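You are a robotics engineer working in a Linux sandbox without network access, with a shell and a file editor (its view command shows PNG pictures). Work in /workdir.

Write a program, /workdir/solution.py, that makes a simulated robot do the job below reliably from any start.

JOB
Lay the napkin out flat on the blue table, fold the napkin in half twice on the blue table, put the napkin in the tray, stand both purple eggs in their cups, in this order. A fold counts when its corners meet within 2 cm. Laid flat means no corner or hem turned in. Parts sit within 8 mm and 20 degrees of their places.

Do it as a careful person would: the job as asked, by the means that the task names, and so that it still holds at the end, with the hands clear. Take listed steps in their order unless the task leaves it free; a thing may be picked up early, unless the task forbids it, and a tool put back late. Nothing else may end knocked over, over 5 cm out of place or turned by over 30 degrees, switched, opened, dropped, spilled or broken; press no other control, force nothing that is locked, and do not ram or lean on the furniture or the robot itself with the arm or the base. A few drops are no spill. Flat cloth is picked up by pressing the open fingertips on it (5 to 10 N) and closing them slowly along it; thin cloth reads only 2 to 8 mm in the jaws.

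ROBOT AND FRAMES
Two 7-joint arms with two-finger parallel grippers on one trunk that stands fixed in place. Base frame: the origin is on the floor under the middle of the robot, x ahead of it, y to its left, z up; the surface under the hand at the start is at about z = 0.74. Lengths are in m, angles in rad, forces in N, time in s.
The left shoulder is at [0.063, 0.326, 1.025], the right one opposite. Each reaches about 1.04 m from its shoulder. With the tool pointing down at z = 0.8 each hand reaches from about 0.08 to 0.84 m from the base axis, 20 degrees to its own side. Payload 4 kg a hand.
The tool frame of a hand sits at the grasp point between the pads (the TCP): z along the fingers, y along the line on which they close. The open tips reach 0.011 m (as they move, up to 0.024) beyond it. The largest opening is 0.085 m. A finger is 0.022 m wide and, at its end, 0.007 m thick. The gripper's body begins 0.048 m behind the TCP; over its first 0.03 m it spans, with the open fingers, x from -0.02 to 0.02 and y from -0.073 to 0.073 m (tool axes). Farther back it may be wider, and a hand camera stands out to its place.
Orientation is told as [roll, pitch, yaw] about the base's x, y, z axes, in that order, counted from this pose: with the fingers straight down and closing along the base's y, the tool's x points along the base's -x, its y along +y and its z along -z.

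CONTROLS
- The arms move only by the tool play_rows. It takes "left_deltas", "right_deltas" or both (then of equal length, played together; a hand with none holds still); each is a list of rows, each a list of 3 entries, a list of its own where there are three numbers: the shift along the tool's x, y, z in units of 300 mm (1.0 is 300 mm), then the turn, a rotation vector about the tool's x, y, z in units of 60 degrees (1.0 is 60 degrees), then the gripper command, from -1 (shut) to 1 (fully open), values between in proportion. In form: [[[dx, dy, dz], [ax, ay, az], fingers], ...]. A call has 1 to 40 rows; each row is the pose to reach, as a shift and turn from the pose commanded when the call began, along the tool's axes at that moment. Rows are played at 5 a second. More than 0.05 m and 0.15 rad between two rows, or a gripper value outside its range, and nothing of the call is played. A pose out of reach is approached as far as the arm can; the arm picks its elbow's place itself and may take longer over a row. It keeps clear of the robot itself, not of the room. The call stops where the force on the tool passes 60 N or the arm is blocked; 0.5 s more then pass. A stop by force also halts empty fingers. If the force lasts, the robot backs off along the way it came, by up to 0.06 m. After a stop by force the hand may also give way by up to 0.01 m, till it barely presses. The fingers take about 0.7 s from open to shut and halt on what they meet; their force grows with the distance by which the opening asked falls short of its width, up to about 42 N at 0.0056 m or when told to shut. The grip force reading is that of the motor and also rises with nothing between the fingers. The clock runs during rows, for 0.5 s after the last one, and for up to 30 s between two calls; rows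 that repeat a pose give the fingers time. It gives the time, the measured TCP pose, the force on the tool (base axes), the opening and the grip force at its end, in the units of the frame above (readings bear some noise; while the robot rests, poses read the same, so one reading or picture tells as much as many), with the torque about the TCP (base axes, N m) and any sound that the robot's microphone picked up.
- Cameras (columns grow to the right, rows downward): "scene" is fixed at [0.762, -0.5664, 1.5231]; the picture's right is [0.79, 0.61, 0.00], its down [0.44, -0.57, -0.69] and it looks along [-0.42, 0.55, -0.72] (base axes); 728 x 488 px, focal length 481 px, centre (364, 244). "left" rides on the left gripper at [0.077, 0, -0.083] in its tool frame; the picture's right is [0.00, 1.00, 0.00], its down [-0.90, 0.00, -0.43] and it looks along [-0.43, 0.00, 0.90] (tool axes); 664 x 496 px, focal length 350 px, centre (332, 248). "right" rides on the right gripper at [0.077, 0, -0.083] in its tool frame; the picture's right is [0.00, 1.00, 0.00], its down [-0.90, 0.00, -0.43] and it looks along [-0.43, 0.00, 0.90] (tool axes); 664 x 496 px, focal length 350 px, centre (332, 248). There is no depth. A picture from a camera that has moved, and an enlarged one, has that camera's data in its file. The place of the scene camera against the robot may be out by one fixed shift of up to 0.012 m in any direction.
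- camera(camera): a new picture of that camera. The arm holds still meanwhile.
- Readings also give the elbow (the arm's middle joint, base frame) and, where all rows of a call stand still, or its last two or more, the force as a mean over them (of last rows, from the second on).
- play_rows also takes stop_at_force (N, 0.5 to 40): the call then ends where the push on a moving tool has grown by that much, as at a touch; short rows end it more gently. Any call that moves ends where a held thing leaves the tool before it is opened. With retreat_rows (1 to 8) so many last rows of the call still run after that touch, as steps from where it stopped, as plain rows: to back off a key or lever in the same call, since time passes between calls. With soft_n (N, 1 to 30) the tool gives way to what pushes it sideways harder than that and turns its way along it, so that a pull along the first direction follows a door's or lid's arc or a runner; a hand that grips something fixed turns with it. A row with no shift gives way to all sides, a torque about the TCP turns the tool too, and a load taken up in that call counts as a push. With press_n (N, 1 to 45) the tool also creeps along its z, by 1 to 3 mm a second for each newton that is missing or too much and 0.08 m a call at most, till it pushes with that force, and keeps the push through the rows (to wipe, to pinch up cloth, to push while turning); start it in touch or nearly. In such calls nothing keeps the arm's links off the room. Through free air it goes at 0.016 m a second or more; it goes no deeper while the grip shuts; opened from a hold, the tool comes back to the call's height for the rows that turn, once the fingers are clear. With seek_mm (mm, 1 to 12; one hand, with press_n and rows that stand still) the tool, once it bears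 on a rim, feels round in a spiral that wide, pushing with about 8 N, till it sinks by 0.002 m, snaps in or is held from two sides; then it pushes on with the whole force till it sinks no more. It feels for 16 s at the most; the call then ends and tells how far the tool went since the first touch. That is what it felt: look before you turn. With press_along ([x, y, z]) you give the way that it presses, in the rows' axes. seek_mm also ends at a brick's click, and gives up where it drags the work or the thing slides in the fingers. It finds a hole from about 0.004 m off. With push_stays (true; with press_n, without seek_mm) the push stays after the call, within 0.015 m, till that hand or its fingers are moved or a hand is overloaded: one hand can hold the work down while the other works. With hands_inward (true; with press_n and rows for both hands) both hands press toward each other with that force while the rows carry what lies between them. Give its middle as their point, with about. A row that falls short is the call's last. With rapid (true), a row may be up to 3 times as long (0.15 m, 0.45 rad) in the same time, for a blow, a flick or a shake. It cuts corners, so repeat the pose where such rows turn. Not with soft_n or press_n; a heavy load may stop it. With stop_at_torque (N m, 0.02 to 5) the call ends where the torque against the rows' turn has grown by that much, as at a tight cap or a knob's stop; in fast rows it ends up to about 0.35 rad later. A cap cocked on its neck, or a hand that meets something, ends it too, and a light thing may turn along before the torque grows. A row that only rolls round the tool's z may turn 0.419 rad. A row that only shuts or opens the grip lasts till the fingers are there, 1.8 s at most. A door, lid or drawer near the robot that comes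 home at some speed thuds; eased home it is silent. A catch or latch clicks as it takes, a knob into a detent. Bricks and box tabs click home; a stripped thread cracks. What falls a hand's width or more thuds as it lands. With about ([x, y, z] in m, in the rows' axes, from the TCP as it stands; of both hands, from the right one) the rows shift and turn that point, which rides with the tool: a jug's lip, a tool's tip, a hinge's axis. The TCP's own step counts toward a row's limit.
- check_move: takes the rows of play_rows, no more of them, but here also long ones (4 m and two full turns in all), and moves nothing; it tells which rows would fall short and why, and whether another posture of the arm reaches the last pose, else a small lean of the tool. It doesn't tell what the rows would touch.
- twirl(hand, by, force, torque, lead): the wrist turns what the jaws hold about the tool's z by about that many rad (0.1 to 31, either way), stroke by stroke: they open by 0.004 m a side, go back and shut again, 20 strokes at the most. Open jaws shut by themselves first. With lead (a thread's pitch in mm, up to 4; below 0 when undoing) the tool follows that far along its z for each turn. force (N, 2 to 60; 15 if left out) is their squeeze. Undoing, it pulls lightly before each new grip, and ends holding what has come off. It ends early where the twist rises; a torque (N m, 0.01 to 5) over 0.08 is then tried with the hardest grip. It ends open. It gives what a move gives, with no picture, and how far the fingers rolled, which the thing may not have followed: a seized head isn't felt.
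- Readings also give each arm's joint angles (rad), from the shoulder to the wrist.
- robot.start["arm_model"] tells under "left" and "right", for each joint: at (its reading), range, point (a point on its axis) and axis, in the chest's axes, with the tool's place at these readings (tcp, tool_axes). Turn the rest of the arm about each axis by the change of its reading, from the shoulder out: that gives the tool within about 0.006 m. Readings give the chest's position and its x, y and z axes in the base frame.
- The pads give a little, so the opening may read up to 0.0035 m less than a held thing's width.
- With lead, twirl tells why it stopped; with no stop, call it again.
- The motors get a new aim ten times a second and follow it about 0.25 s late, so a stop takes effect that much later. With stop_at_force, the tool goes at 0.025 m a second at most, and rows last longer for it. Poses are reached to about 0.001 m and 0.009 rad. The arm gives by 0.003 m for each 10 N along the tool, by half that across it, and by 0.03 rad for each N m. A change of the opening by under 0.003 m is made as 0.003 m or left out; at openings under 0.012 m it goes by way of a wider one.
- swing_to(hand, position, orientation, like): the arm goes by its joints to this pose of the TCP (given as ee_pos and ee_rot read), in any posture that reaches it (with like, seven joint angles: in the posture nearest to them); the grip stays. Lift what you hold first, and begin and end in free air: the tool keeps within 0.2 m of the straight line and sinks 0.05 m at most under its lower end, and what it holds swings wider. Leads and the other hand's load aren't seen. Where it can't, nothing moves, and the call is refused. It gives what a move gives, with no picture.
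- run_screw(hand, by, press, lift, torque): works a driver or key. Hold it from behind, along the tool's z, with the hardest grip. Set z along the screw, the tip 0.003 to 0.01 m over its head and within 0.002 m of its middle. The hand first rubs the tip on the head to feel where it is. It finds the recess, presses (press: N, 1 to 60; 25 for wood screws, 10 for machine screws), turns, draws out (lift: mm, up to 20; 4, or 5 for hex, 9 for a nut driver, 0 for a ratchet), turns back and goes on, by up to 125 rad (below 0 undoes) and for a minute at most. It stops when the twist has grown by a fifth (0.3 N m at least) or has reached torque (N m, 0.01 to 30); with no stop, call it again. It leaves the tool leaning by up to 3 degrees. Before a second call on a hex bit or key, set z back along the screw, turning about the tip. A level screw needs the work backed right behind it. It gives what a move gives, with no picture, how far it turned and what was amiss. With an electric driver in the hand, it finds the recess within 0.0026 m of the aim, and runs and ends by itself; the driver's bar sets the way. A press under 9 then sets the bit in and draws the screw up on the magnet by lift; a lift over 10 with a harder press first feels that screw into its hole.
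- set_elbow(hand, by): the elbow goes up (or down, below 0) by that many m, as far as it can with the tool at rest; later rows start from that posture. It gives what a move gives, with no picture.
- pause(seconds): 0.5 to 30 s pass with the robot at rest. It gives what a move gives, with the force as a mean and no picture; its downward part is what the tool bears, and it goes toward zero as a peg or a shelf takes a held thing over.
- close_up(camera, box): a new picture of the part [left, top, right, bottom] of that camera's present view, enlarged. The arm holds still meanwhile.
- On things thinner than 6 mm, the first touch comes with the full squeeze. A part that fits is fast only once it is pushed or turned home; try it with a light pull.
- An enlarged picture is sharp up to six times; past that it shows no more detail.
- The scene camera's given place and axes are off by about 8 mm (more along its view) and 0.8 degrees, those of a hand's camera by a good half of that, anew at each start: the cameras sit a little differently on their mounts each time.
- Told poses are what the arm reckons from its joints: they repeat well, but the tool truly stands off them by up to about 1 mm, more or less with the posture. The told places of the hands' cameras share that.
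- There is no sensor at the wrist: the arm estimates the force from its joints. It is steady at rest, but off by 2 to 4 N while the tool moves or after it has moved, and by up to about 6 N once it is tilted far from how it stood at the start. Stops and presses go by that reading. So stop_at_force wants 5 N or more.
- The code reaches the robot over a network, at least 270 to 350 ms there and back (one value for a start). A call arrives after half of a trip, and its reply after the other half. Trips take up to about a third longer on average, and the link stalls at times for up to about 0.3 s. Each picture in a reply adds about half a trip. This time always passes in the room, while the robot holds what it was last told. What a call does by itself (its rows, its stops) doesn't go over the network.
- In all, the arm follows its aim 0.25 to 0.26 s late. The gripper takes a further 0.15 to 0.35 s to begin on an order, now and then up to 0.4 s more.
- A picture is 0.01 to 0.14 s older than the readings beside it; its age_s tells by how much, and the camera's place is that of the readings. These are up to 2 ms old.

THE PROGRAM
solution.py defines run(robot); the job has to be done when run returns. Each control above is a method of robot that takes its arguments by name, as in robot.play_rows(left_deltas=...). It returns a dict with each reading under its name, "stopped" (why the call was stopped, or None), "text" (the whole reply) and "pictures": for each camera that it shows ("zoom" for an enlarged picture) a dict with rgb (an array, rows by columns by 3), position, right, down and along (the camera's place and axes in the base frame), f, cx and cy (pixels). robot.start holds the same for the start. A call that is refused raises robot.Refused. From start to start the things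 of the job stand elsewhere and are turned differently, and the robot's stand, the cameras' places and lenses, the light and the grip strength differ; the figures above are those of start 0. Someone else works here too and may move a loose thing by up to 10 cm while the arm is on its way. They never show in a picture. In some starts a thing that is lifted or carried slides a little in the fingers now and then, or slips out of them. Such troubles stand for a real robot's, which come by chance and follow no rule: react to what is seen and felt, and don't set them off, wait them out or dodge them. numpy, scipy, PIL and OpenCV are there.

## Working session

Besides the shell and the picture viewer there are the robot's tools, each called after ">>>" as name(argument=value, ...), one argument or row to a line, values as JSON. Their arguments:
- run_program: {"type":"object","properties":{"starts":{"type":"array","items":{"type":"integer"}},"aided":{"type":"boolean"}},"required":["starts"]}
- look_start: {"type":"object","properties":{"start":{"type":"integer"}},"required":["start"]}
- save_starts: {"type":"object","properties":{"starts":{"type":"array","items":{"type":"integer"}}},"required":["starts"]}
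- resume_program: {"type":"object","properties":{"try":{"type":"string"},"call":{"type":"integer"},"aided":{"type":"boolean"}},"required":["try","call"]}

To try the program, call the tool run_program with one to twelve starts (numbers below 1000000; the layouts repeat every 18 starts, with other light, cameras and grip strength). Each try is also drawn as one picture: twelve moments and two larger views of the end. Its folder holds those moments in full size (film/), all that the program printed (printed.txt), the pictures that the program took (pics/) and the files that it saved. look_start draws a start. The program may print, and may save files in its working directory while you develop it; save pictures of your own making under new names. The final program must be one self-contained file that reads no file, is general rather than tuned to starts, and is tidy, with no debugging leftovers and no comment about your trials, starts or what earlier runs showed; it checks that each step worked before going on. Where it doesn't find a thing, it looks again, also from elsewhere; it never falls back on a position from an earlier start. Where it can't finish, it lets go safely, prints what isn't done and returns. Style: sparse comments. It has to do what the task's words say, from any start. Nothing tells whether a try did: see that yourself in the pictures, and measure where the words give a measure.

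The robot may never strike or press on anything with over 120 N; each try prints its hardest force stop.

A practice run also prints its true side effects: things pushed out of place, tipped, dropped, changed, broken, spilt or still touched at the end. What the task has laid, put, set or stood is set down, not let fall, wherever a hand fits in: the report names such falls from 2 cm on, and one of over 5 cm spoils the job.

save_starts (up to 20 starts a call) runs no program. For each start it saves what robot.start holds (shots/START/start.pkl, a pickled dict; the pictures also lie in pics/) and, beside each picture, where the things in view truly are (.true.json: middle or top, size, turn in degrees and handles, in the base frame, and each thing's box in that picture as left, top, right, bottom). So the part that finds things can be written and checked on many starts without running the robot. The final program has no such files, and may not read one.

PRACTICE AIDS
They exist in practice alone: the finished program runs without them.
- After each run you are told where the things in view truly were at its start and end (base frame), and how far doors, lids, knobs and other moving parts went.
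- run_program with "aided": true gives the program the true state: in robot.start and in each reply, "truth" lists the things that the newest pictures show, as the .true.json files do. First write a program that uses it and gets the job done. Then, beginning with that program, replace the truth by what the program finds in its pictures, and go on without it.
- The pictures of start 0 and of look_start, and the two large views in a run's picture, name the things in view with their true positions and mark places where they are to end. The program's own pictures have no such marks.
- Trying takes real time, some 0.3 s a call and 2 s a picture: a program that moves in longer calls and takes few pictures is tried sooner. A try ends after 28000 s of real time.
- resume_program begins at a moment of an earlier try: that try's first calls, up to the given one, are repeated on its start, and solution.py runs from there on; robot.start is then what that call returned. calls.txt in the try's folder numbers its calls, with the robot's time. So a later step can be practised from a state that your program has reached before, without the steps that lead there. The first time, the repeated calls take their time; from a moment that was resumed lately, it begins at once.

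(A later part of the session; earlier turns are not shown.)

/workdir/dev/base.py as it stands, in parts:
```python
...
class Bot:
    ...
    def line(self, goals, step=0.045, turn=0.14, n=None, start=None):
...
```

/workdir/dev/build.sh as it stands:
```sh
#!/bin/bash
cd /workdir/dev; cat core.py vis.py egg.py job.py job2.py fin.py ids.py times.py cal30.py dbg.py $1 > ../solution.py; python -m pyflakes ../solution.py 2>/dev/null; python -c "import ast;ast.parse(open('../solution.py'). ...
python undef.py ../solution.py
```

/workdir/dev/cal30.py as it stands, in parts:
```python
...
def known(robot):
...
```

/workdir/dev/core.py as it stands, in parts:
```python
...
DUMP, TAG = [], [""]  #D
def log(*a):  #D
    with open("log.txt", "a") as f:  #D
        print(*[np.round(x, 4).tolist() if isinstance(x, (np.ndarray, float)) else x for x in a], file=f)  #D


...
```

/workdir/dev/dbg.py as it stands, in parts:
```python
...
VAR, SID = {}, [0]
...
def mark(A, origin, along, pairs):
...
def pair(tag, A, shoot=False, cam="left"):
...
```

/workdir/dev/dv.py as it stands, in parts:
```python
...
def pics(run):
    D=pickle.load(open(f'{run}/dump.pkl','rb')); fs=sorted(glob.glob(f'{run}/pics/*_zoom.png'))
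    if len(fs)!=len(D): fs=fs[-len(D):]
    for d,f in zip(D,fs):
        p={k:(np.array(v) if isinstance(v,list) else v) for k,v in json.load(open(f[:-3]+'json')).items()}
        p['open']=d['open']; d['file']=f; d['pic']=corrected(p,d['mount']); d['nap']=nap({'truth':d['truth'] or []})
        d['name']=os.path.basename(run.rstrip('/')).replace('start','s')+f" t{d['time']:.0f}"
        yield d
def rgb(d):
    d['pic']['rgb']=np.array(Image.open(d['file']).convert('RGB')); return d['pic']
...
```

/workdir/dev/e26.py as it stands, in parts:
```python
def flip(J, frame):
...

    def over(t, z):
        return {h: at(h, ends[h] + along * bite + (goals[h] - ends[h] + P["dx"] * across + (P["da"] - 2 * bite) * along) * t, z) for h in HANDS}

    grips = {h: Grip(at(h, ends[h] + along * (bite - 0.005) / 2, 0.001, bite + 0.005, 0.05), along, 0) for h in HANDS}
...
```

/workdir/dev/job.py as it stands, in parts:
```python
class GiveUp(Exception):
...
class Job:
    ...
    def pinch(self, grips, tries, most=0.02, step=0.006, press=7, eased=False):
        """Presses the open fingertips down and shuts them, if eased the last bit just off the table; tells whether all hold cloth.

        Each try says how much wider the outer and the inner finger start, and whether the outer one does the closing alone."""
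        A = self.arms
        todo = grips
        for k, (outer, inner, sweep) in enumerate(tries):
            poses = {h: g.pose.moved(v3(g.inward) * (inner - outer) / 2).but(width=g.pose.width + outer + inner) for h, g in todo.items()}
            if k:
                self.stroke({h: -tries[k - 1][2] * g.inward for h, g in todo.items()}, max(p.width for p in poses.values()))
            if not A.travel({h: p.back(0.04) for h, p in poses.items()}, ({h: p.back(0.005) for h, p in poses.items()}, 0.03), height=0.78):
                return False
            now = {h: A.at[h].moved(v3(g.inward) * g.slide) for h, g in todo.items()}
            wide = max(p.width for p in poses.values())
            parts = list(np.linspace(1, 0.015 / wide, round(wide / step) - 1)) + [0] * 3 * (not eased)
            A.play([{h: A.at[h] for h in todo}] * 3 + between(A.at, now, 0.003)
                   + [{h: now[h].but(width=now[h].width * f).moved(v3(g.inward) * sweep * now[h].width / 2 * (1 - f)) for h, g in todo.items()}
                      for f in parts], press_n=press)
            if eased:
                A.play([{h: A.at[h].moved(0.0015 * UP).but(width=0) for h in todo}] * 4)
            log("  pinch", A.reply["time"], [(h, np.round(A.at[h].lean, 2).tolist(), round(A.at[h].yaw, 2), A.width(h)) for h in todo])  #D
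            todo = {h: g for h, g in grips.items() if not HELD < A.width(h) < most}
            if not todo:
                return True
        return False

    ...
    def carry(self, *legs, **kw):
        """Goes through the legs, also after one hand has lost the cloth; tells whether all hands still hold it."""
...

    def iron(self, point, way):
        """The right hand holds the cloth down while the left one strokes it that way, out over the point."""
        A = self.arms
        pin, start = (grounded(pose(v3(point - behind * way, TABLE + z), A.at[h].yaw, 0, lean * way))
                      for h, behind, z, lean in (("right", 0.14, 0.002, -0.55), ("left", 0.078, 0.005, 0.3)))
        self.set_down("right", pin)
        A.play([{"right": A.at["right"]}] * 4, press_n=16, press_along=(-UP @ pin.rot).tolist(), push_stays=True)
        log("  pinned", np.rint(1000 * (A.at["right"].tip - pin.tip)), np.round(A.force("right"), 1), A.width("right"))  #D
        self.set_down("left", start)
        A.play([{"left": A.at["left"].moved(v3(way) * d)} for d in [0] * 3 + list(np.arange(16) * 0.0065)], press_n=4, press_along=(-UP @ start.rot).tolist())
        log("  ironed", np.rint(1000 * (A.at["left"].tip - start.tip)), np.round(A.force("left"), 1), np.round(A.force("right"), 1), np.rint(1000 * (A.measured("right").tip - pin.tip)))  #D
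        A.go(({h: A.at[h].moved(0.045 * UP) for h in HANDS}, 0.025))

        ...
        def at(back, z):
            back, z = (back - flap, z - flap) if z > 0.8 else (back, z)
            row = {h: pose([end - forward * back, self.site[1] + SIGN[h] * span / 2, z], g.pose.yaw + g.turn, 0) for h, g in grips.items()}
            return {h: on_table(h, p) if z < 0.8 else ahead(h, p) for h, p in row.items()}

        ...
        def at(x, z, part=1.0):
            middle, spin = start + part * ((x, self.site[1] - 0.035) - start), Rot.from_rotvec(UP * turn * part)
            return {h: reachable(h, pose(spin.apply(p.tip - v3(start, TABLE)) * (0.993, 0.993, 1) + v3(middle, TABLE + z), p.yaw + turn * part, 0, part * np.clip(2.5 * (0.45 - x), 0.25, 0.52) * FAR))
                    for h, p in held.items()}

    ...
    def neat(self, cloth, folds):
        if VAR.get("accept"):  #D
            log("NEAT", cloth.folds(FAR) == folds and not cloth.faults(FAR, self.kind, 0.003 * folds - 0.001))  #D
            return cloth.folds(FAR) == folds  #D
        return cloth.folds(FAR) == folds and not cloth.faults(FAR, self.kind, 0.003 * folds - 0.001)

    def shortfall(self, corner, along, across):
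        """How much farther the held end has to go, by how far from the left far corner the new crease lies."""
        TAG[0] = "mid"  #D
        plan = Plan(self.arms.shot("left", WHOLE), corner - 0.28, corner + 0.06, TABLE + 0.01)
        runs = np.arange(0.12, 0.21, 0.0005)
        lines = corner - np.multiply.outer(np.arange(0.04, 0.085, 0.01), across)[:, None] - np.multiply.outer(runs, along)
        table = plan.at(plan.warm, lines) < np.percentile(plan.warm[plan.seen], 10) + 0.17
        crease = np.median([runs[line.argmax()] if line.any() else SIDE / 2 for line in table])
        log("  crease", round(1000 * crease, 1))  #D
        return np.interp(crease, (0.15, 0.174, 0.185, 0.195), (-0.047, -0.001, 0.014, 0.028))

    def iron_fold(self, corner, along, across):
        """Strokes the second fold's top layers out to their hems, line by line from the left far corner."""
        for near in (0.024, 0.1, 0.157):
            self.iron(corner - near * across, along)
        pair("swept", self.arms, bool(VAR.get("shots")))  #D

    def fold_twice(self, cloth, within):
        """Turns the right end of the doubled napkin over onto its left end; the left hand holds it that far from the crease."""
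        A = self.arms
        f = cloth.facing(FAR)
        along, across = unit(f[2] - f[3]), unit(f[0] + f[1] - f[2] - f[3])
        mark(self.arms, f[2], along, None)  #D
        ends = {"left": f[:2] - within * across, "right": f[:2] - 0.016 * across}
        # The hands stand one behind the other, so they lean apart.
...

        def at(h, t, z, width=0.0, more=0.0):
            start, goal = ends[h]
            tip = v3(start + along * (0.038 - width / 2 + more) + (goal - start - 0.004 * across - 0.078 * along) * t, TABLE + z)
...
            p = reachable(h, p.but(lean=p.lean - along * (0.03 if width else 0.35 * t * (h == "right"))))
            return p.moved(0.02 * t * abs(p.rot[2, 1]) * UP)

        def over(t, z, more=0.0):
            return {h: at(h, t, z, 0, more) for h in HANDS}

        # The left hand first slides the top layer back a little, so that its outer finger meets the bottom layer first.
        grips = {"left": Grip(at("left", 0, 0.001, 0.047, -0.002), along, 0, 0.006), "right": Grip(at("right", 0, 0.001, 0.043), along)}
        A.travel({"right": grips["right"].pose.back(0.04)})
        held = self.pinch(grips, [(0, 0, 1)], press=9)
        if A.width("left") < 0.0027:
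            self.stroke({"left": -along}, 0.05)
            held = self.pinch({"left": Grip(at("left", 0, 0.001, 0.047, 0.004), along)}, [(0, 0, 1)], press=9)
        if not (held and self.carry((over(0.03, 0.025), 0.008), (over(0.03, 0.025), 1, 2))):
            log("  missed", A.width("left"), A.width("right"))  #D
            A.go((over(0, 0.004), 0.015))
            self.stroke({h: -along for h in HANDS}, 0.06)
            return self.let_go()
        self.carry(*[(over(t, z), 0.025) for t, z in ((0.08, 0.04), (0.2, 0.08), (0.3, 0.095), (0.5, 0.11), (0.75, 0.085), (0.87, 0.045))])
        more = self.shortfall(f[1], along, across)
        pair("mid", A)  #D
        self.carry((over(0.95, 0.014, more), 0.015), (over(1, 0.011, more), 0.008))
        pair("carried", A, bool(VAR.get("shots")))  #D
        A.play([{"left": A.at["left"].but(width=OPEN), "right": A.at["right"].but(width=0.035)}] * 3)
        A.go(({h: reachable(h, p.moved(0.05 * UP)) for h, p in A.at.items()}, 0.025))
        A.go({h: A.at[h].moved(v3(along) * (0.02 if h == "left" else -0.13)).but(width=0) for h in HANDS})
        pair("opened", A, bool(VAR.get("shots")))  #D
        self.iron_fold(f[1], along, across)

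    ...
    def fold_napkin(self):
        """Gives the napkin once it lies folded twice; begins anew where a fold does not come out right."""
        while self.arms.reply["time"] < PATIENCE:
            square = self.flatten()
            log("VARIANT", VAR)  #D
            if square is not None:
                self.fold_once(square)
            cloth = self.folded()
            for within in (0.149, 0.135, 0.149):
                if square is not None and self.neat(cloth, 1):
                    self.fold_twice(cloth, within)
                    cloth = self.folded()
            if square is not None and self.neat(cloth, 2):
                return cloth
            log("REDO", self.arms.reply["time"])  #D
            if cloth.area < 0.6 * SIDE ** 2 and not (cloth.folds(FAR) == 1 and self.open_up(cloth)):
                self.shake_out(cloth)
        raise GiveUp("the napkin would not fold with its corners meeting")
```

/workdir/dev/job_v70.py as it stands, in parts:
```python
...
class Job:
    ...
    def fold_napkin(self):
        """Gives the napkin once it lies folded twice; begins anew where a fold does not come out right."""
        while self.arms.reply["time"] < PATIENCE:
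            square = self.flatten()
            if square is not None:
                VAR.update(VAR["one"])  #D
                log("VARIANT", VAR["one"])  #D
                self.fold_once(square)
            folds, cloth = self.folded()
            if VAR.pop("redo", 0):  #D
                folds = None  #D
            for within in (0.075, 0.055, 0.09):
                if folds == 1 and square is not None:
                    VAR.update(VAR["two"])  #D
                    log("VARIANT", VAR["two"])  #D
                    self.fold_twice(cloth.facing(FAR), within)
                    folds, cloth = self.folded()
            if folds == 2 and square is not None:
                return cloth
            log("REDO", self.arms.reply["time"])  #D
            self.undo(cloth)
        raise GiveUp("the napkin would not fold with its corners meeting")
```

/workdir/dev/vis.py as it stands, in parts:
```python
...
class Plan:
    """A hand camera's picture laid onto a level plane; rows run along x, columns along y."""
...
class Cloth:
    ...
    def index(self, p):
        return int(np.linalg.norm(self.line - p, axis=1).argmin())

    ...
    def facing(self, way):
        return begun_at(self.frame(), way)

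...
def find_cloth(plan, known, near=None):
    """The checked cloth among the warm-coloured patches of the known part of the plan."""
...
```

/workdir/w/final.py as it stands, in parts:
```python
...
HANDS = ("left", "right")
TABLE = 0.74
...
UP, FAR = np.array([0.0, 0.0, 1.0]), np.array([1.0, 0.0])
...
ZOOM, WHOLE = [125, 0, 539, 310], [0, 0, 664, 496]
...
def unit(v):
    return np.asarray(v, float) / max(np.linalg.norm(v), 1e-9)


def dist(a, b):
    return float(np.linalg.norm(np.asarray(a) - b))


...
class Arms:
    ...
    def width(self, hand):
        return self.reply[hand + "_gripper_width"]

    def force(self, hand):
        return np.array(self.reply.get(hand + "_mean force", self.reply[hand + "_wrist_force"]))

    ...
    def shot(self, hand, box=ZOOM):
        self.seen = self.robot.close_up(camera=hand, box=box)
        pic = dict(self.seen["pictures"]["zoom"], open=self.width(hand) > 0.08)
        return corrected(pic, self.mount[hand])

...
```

```bash
cd /workdir; for r in runs/079* runs/080* runs/081*; do echo -n "$(basename $r) $(grep -m1 '^VARIANT' $r/log.txt | sed -E "s/'(limit|accept)': [0-9]+,?//g; s/VARIANT//; s/'//g") "; awk '/^FOLD.*open 0\.[45]/{s=1} s' $r/log.txt | grep -E "pinch" | grep -oE "left'[^)]*\)" | grep -oE "0\.[0-9]+\)" | tr -d '\n'; awk '/@look/{l=$2 $3} END{print l}' $r/log.txt; done | cut -c1-170; sed -n '/def fold_twice/,/def open_up/p' dev/job_v80.py | grep -E "grips|pinch|slide"
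```

```text
079_start20  {  edge: 1, short: 0.072, aside: 0.003, press: 8, tilt: 0.04, half: 1.35, ease: 0.0015} 0.0026)[29,-12,0][-72,-88,3]
079_start23  
079_start26  {  edge: 1, short: 0.072, aside: 0.003, press: 8, tilt: 0.04, half: 1.35, ease: 0.0015} 0.008)[29,-5,0][33,-22,2]
079_start27  {  edge: 1, short: 0.072, aside: 0.003, press: 8, tilt: 0.04, half: 1.35, ease: 0.0015} 0.0056)[13,-13,1][3,-4,1]
079_start28  {  edge: 1, short: 0.072, aside: 0.003, press: 8, tilt: 0.04, half: 1.35, ease: 0.0015} 0.0056)0.0076)[30,-1,0][13,-2,15]
079_start30  {  edge: 1, short: 0.072, aside: 0.003, press: 8, tilt: 0.04, half: 1.35, ease: 0.0015} 0.0021)0.004)[32,-16,2][13,-9,4]
079_start33  {  edge: 1, short: 0.072, aside: 0.003, press: 8, tilt: 0.04, half: 1.35, ease: 0.0015} 0.0067)0.0024)[36,-21,14][-34,-38,9]
079_start34  {  edge: 1, short: 0.072, aside: 0.003, press: 8, tilt: 0.04, half: 1.35, ease: 0.0015} 0.0057)[13,-18,4][-4,-6,3]
079_start35  {  edge: 1, short: 0.072, aside: 0.003, press: 8, tilt: 0.04, half: 1.35, ease: 0.0015} 0.0067)0.0107)[33,8,0][-114,-119,6]
079_start36  {  edge: 1, short: 0.072, aside: 0.003, press: 8, tilt: 0.04, half: 1.35, ease: 0.0015} 0.0053)[14,-7,0][7,-4,16]
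079_start37  {  edge: 1, short: 0.072, aside: 0.003, press: 8, tilt: 0.04, half: 1.35, ease: 0.0015} 0.0028)[45,-9,0][32,-6,0]
079_start39  {  edge: 1, short: 0.072, aside: 0.003, press: 8, tilt: 0.04, half: 1.35, ease: 0.0015} 0.0047)[36,-4,0][-64,-95,3]
080_start20  {  edge: 1, short: 0.078, aside: -0.004, press: 9, tilt: 0.03, raised: 0.09, slide: 0.006} 0.0033)[4,-7,0][-5,-1,6]
080_start26  {  edge: 1, short: 0.078, aside: -0.004, press: 9, tilt: 0.03, raised: 0.09, slide: 0.006} 0.0071)[-3,6,9][-9,10,7]
080_start27  {  edge: 1, short: 0.078, aside: -0.004, press: 9, tilt: 0.03, raised: 0.09, slide: 0.01} 0.002)0.0023)[25,1,6][27,-4,7]
080_start28  {  edge: 1, short: 0.078, aside: -0.004, press: 9, tilt: 0.03, raised: 0.09, slide: 0.006} 0.0053)[16,-5,0][3,-1,4]
080_start29  {  edge: 1, short: 0.078, aside: -0.004, press: 9, tilt: 0.03, raised: 0.09, slide: 0.01} 0.0021)0.0046)[15,9,0][19,8,12]
080_start30  {  edge: 1, short: 0.078, aside: -0.004, press: 9, tilt: 0.03, raised: 0.09, slide: 0.006} 0.0036)[-3,2,4][-8,2,8]
080_start33  {  edge: 1, short: 0.078, aside: -0.004, press: 9, tilt: 0.03, raised: 0.09, slide: 0.01} 0.006)0.0077)[15,-5,5][-17,-1,1]
080_start34  {  edge: 1, short: 0.078, aside: -0.004, press: 9, tilt: 0.03, raised: 0.09, slide: 0.006} 0.0034)[5,3,1][-7,4,5]
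080_start35  
080_start36  {  edge: 1, short: 0.078, aside: -0.004, press: 9, tilt: 0.03, raised: 0.09, slide: 0.006} 0.0053)0.0067)[25,6,0][24,2,1]
080_start37  {  edge: 1, short: 0.078, aside: -0.004, press: 9, tilt: 0.03, raised: 0.09, slide: 0.01} 0.0024)[3,1,1][-5,-3,5]
080_start39  {  edge: 1, short: 0.078, aside: -0.004, press: 9, tilt: 0.03, raised: 0.09, slide: 0.01} 0.0031)[52,2,4][39,1,6]
081_start20  {  edge: 1, short: 0.078, aside: -0.004, press: 9, tilt: 0.03, slide: 0.006, iron: 0} 0.0026)[-6,9,4][-115,-51,2]
081_start22  {  edge: 1, short: 0.078, aside: -0.004, press: 9, tilt: 0.03, slide: 0.006, iron: 0} 0.0024)[-9,11,5][-10,0,12]
081_start25  {  edge: 1, short: 0.078, aside: -0.004, press: 9, tilt: 0.03, slide: 0.006, iron: 1} 0.002)0.0028)[13,-4,0][-11,9,1]
081_start26  {  edge: 1, short: 0.078, aside: -0.004, press: 9, tilt: 0.03, slide: 0.006, iron: 0} 0.0057)[-15,-11,2][-5,20,4]
081_start27  {  edge: 1, short: 0.078, aside: -0.004, press: 9, tilt: 0.03, slide: 0.006, iron: 1} 0.0069)[2,7,2][1,4,4]
081_start28  {  edge: 1, short: 0.078, aside: -0.004, press: 9, tilt: 0.03, slide: 0.006, iron: 0} 0.0019)0.0072)[1,2,2][-15,8,4]
081_start29  {  edge: 1, short: 0.078, aside: -0.004, press: 9, tilt: 0.03, slide: 0.006, iron: 1} 0.0059)[-1,0,7][-1,3,7]
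081_start30  {  edge: 1, short: 0.078, aside: -0.004, press: 9, tilt: 0.03, slide: 0.006, iron: 0} 0.0021)0.0021)0.0036)[17,-8,0][9,-9,5]
081_start33  {  edge: 1, short: 0.078, aside: -0.004, press: 9, tilt: 0.03, slide: 0.006, iron: 1} 0.0024)0.0029)[29,-3,2][-29,-2,17]
081_start36  {  edge: 1, short: 0.078, aside: -0.004, press: 9, tilt: 0.03, slide: 0.006, iron: 0} 0.0036)[30,5,5][27,2,5]
081_start37  {  edge: 1, short: 0.078, aside: -0.004, press: 9, tilt: 0.03, slide: 0.006, iron: 1} 0.002)0.0028)[11,-2,0][4,2,0]
081_start39  {  edge: 1, short: 0.078, aside: -0.004, press: 9, tilt: 0.03, slide: 0.006, iron: 1} 0.0062)[3,3,2][0,6,6]
        # The left hand first slides the top layer back a little, so that its outer finger meets the bottom layer first.
        grips = {"left": Grip(at("left", 0, 0.001, 0.041 + VAR["slide"]).moved(v3(-0.002 * along)), along, 0, VAR["slide"]),
        A.travel({"right": grips["right"].pose.back(0.04)})
        if not (self.pinch(grips, [(0, 0, 1)], press=VAR["press"]) and A.width("left") > 0.0022
```

```bash
cd /workdir/dev; cat > t47.py <<'E'
from dv import *
import re
for r in sorted(glob.glob('../runs/085*')+glob.glob('../runs/083*')):
    ds=list(pics(r)); k=[i for i,d in enumerate(ds) if d['tag']=='mid']
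    if not k: continue
    d=ds[k[0]]; p=ds[k[0]-1]
    c=np.array(p['nap']['centre'][:2])
    pl=Plan(rgb(p),c-0.3,c+0.3,0.741); cl=find_cloth(pl,pl.seen&(pl.grid[...,0]>c[0]-0.11)&(abs(pl.grid[...,1]-c[1])<0.21))
    f=cl.facing(FAR); along, across = unit(f[2] - f[3]), unit(f[0] + f[1] - f[2] - f[3]); corner=f[1]
    plan = Plan(rgb(d), corner - 0.3, corner + 0.08, TABLE + 0.003)
    runs = np.arange(-0.04, 0.24, 0.0005)
    lines = corner - np.multiply.outer(np.arange(0.05, 0.135, 0.02), across)[:, None] - np.multiply.outer(runs, along)
    on = (plan.at(plan.warm, lines) > np.percentile(plan.warm[plan.seen], 10) + 0.17) & (plan.at(plan.seen.astype('f4'), lines)>0.99)
    e=[(runs[l.argmax()], runs[::-1][l[::-1].argmax()]) for l in on]
    log_=open(r+'/log.txt').read(); i=log_.index('crease')
    print(d['name'], np.rint(1000*np.array(e)[:,0]).astype(int), np.rint(1000*np.diff(e)[:,0]).astype(int), log_[i:i+12].strip(), re.search(r'@look (\S+ \S+)',log_[i:]).group(1))
E
python t47.py
```

```text
083_s43 t316 [  1   0  -1  -1 -40] [189 190 192 182 280] crease 185.0 [3,2,2] [1,5,15]
083_s44 t266 [  2   1   1   1 -40] [183 187 188 189 280] crease 181.5 [11,-2,6] [6,1,10]
083_s45 t286 [  0  -2  -1  -1 -40] [188 189 189  91 280] crease 183.0 [2,-2,1] [-1,2,15]
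083_s46 t228 [  0   0   0   0 -40] [185 187 188 189 280] crease 181.5 [2,-5,1] [3,-6,2]
083_s47 t262 [  0   0  -1   0 -40] [194 195 196 196 280] crease 188.5 [5,0,9] [0,2,8]
083_s48 t215 [  2   3   3   4 -40] [165 165 166  57 280] crease 163.0 [32,0,0] [25,-3,2]
083_s49 t339 [  1   0   2   3 -40] [186 183 181  37 280] crease 180.0 [27,-13,12] [-57,-149,2]
083_s50 t257 [  2   2   2   2 -40] [190 191 192 193 280] crease 187.5 [0,11,3] [-17,-56,14]
083_s51 t367 [  2   2   1 -40 -40] [181 181 182 280 280] crease 178.5 [0,4,4] [-4,5,5]
083_s52 t259 [  0   1   1 -40 -40] [189 189 190 280 280] crease 184.5 [-18,-45,0] [3,0,9]
083_s53 t231 [  0   1   1   1 -40] [191 192 193 194 280] crease 187.5 [8,-7,0] [-5,2,8]
085_s20 t164 [-4 -3 -3 -2 -1] [169 169 170 170 171] crease 161.0 [22,4,3] [17,-3,11]
085_s25 t206 [1 1 0 1 1] [191 192 193 193 195] crease 187.0 [-3,-2,2] [-19,-131,8]
085_s26 t283 [-40   1   0   0   0] [280 183 187 188 188] crease 177.0 [-8,7,2] [-5,1,9]
085_s27 t166 [-40   1   1   2   1] [280 185 186 186 187] crease 181.5 [-4,2,7] [-8,5,9]
085_s28 t160 [-40  -3  -3  -4  -5] [280 183 183 184 185] crease 175.0 [0,4,0] [2,0,15]
085_s29 t196 [1 0 0 0 0] [182 184 185 185 186] crease 178.0 [-2,9,2] [-3,-1,14]
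085_s30 t186 [-40   2   1   1   2] [280 190 196 197 196] crease 185.0 [17,1,0] [19,-5,1]
085_s33 t301 [-1 -1 -2 -2 -2] [183 183 184 184 184] crease 177.0 [-3,-3,2] [-7,-2,10]
085_s34 t214 [-40   0  -1   0  -1] [280 187 189 189 190] crease 181.0 [2,3,6] [-1,8,7]
085_s36 t136 [ 0 -1 -1 -1  0] [ 32 191 192 192 192] crease 185.0 [1,0,10] [-52,-138,2]
085_s37 t174 [-40   2   3   3   2] [280 186 185 186 187] crease 182.0 [2,11,3] [-3,10,7]
085_s39 t177 [1 2 3 5 8] [165 166 165 165 164] crease 162.5 [31,3,0] [32,-2,12]
```

```bash
cd /workdir/dev; python - <<'E'
s=open('job.py').read()
def rep(a,b):
    global s
    assert s.count(a)==1,(s.count(a),a)
    s=s.replace(a,b)
i=s.index('    def shortfall('); j=s.index('    def iron_fold')
s=s[:i]+'''    def shortfall(self, corner, along, across):
        """How much farther the held end has to go, by how long the part beneath it is, from the left far corner to the new crease."""
        TAG[0] = "mid"  #D
        plan = Plan(self.arms.shot("left", WHOLE), corner - 0.3, corner + 0.08, TABLE + 0.003)
        lines = corner - np.multiply.outer((0.07, 0.085, 0.1), across)[:, None] - np.multiply.outer(np.arange(-0.04, 0.24, 0.001), along)
        on = plan.at(plan.seen & (plan.warm > np.percentile(plan.warm[plan.seen], 10) + 0.17), lines) > 0.5
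        length = np.median([np.ptp(np.flatnonzero(line)) / 1000 if line.any() else 0 for line in on])
        log("  crease", round(1000 * length, 1))  #D
        return 2 * (length - 0.182) if length > 0.14 else 0

'''+s[j:]
rep('''        self.carry(*[(over(t, z), 0.025) for t, z in ((0.08, 0.04), (0.2, 0.08), (0.3, 0.095), (0.5, 0.11), (0.75, 0.085), (0.87, 0.045))])
        more = self.shortfall(f[1], along, across)
        pair("mid", A)  #D
        self.carry((over(0.95, 0.014, more), 0.015), (over(1, 0.011, more), 0.008))
''','''        self.carry(*[(over(t, z), 0.025) for t, z in ((0.08, 0.04), (0.2, 0.08), (0.3, 0.092), (0.47, 0.097), (0.64, 0.075), (0.74, 0.045))])
        # The crease rolls on as the hands pull but never back, so they creep up on their goal.
        t, short = 0.74, self.shortfall(f[1], along, across)
        while short > 0.007 and t < 0.93:
            t = min(t + min(0.8 * short, 0.035) / way, 0.95)
            self.carry((over(t, 0.045), 0.012), (over(t, 0.045), 1, 1))
            short = self.shortfall(f[1], along, across)
        pair("mid", A)  #D
        t += (0.034 + np.clip(short, -0.03, 0.007)) / way
        log("  t", round(t, 2))  #D
        self.carry((over(t - 0.05, 0.014), 0.015), (over(t, 0.011), 0.008))
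''')
rep('''        def over(t, z, more=0.0):
            return {h: at(h, t, z, 0, more) for h in HANDS}
''','''        def over(t, z):
            return {h: at(h, t, z) for h in HANDS}
''')
rep("(goal - start - 0.004 * across - 0.078 * along) * t","(way * along - 0.004 * across) * t")
rep('''            start, goal = ends[h]
''','''            start = f[0] - across * (within if h == "left" else 0.016)
''')
rep('''        ends = {"left": f[:2] - within * across, "right": f[:2] - 0.016 * across}
''','''        way = dist(f[0], f[1]) - 0.078
''')
rep("along, across = unit(f[2] - f[3]), unit(f[0] + f[1] - f[2] - f[3])\n        mark(self.arms, f[2], along, None)","along, across = unit(f[1] - f[0]), unit(f[0] + f[1] - f[2] - f[3])\n        mark(self.arms, f[2], along, None)")
s=s.replace("[(0, 0, 1)], press=9)","[(0, 0, 1)], press=13)")
rep('''round(A.at[h].yaw, 2), A.width(h)) for h in todo])  #D''','''round(A.at[h].yaw, 2), A.width(h)) for h in todo], [round(A.force(h)[2]) for h in todo])  #D''')
open('job.py','w').write(s)
E
sed -n '/def fold_twice/,/def open_up/p' job.py; grep -n "def at(self" -A2 vis.py
```

```text
    def fold_twice(self, cloth, within):
        """Turns the right end of the doubled napkin over onto its left end; the left hand holds it that far from the crease."""
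        A = self.arms
        f = cloth.facing(FAR)
        along, across = unit(f[1] - f[0]), unit(f[0] + f[1] - f[2] - f[3])
        mark(self.arms, f[2], along, None)  #D
        way = dist(f[0], f[1]) - 0.078
        # The hands stand one behind the other, so they lean apart.
        back = np.clip(3 * (dist(f[0] + 0.1 * across, SHOULDER["right"][:2]) - 0.675), 0, 0.25)

        def at(h, t, z, width=0.0, more=0.0):
            start = f[0] - across * (within if h == "left" else 0.016)
            tip = v3(start + along * (0.038 - width / 2 + more) + (way * along - 0.004 * across) * t, TABLE + z)
            p = grounded(pose(tip, fit_yaw(h, start, angle(-across), 0, 2 * PI), width, (0.38 * (h == "right") - back) * across))
            p = reachable(h, p.but(lean=p.lean - along * (0.03 if width else 0.35 * t * (h == "right"))))
            return p.moved(0.02 * t * abs(p.rot[2, 1]) * UP)

        def over(t, z):
            return {h: at(h, t, z) for h in HANDS}

        # The left hand first slides the top layer back a little, so that its outer finger meets the bottom layer first.
        grips = {"left": Grip(at("left", 0, 0.001, 0.047, -0.002), along, 0, 0.006), "right": Grip(at("right", 0, 0.001, 0.043), along)}
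        A.travel({"right": grips["right"].pose.back(0.04)})
        held = self.pinch(grips, [(0, 0, 1)], press=13)
        if A.width("left") < 0.0027:
            self.stroke({"left": -along}, 0.05)
            held = self.pinch({"left": Grip(at("left", 0, 0.001, 0.047, 0.004), along)}, [(0, 0, 1)], press=13)
        if not (held and self.carry((over(0.03, 0.025), 0.008), (over(0.03, 0.025), 1, 2))):
            log("  missed", A.width("left"), A.width("right"))  #D
            A.go((over(0, 0.004), 0.015))
            self.stroke({h: -along for h in HANDS}, 0.06)
            return self.let_go()
        self.carry(*[(over(t, z), 0.025) for t, z in ((0.08, 0.04), (0.2, 0.08), (0.3, 0.092), (0.47, 0.097), (0.64, 0.075), (0.74, 0.045))])
        # The crease rolls on as the hands pull but never back, so they creep up on their goal.
        t, short = 0.74, self.shortfall(f[1], along, across)
        while short > 0.007 and t < 0.93:
            t = min(t + min(0.8 * short, 0.035) / way, 0.95)
            self.carry((over(t, 0.045), 0.012), (over(t, 0.045), 1, 1))
            short = self.shortfall(f[1], along, across)
        pair("mid", A)  #D
        t += (0.034 + np.clip(short, -0.03, 0.007)) / way
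        log("  t", round(t, 2))  #D
        self.carry((over(t - 0.05, 0.014), 0.015), (over(t, 0.011), 0.008))
        pair("carried", A, bool(VAR.get("shots")))  #D
        A.play([{"left": A.at["left"].but(width=OPEN), "right": A.at["right"].but(width=0.035)}] * 3)
        A.go(({h: reachable(h, p.moved(0.05 * UP)) for h, p in A.at.items()}, 0.025))
        A.go({h: A.at[h].moved(v3(along) * (0.02 if h == "left" else -0.13)).but(width=0) for h in HANDS})
        pair("opened", A, bool(VAR.get("shots")))  #D
        self.iron_fold(f[1], along, across)

    def open_up(self, cloth):
39:    def at(self, img, xy):
40-        return ndimage.map_coordinates(img, np.moveaxis((xy - self.lo) / self.res, -1, 0), np.float32, order=1)
41-
```

```bash
cd /workdir/dev; python - <<'E'
s=open('job.py').read()
def rep(a,b):
    global s
    assert s.count(a)==1,(s.count(a),a)
    s=s.replace(a,b)
rep('''    def iron(self, point, way):
        """The right hand holds the cloth down while the left one strokes it that way, out over the point."""''','''    def iron(self, point, way, run):
        """The right hand holds the cloth down while the left one strokes it that way, from that far before the point and out over it."""''')
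rep('(("right", 0.14, 0.002, -0.55), ("left", 0.078, 0.005, 0.3))','(("right", run + 0.06, 0.002, -0.55), ("left", run, 0.005, 0.3))')
rep("list(np.arange(16) * 0.0065)","list(np.arange(0, run + 0.024, 0.0065))")
i=s.index('    def iron_fold'); j=s.index('    def fold_twice')
s=s[:i]+s[j:]
rep('''        self.iron_fold(f[1], along, across)
''','''        for near in (0.024, 0.1, 0.157):
            self.iron(f[1] - near * across, along, np.clip(0.078 + (1 - t) * way, 0.078, 0.098))
''')
rep('''            if square is not None and self.neat(cloth, 2):
''','''            if VAR.pop("redo", 0):  #D
                log("NEAT2", self.neat(cloth, 2))  #D
                square = None  #D
            if square is not None and self.neat(cloth, 2):
''')
rep('''            log("REDO", self.arms.reply["time"])  #D
''','''            log("REDO", self.arms.reply["time"])  #D
            VAR.get("hook", int)()  #D
''')
open('job.py','w').write(s)
import numpy as np
from scipy import ndimage
print(ndimage.map_coordinates(np.eye(3)>0, np.array([[0.5],[0.2]]), np.float32, order=1))
E
cat > m12.py <<'E'


def main(robot):
    J, A, sid = known(robot)

    def hook():
        if VAR["limit"] > 300:
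            raise GiveUp("second redo")
        VAR["limit"] = 450

    VAR.update(limit=170, redo=1, shots=0, hook=hook)
    J.fold_napkin()
    log("DONE")
E
./build.sh m12.py
```

```text
[0.5]
undefined: {}
```

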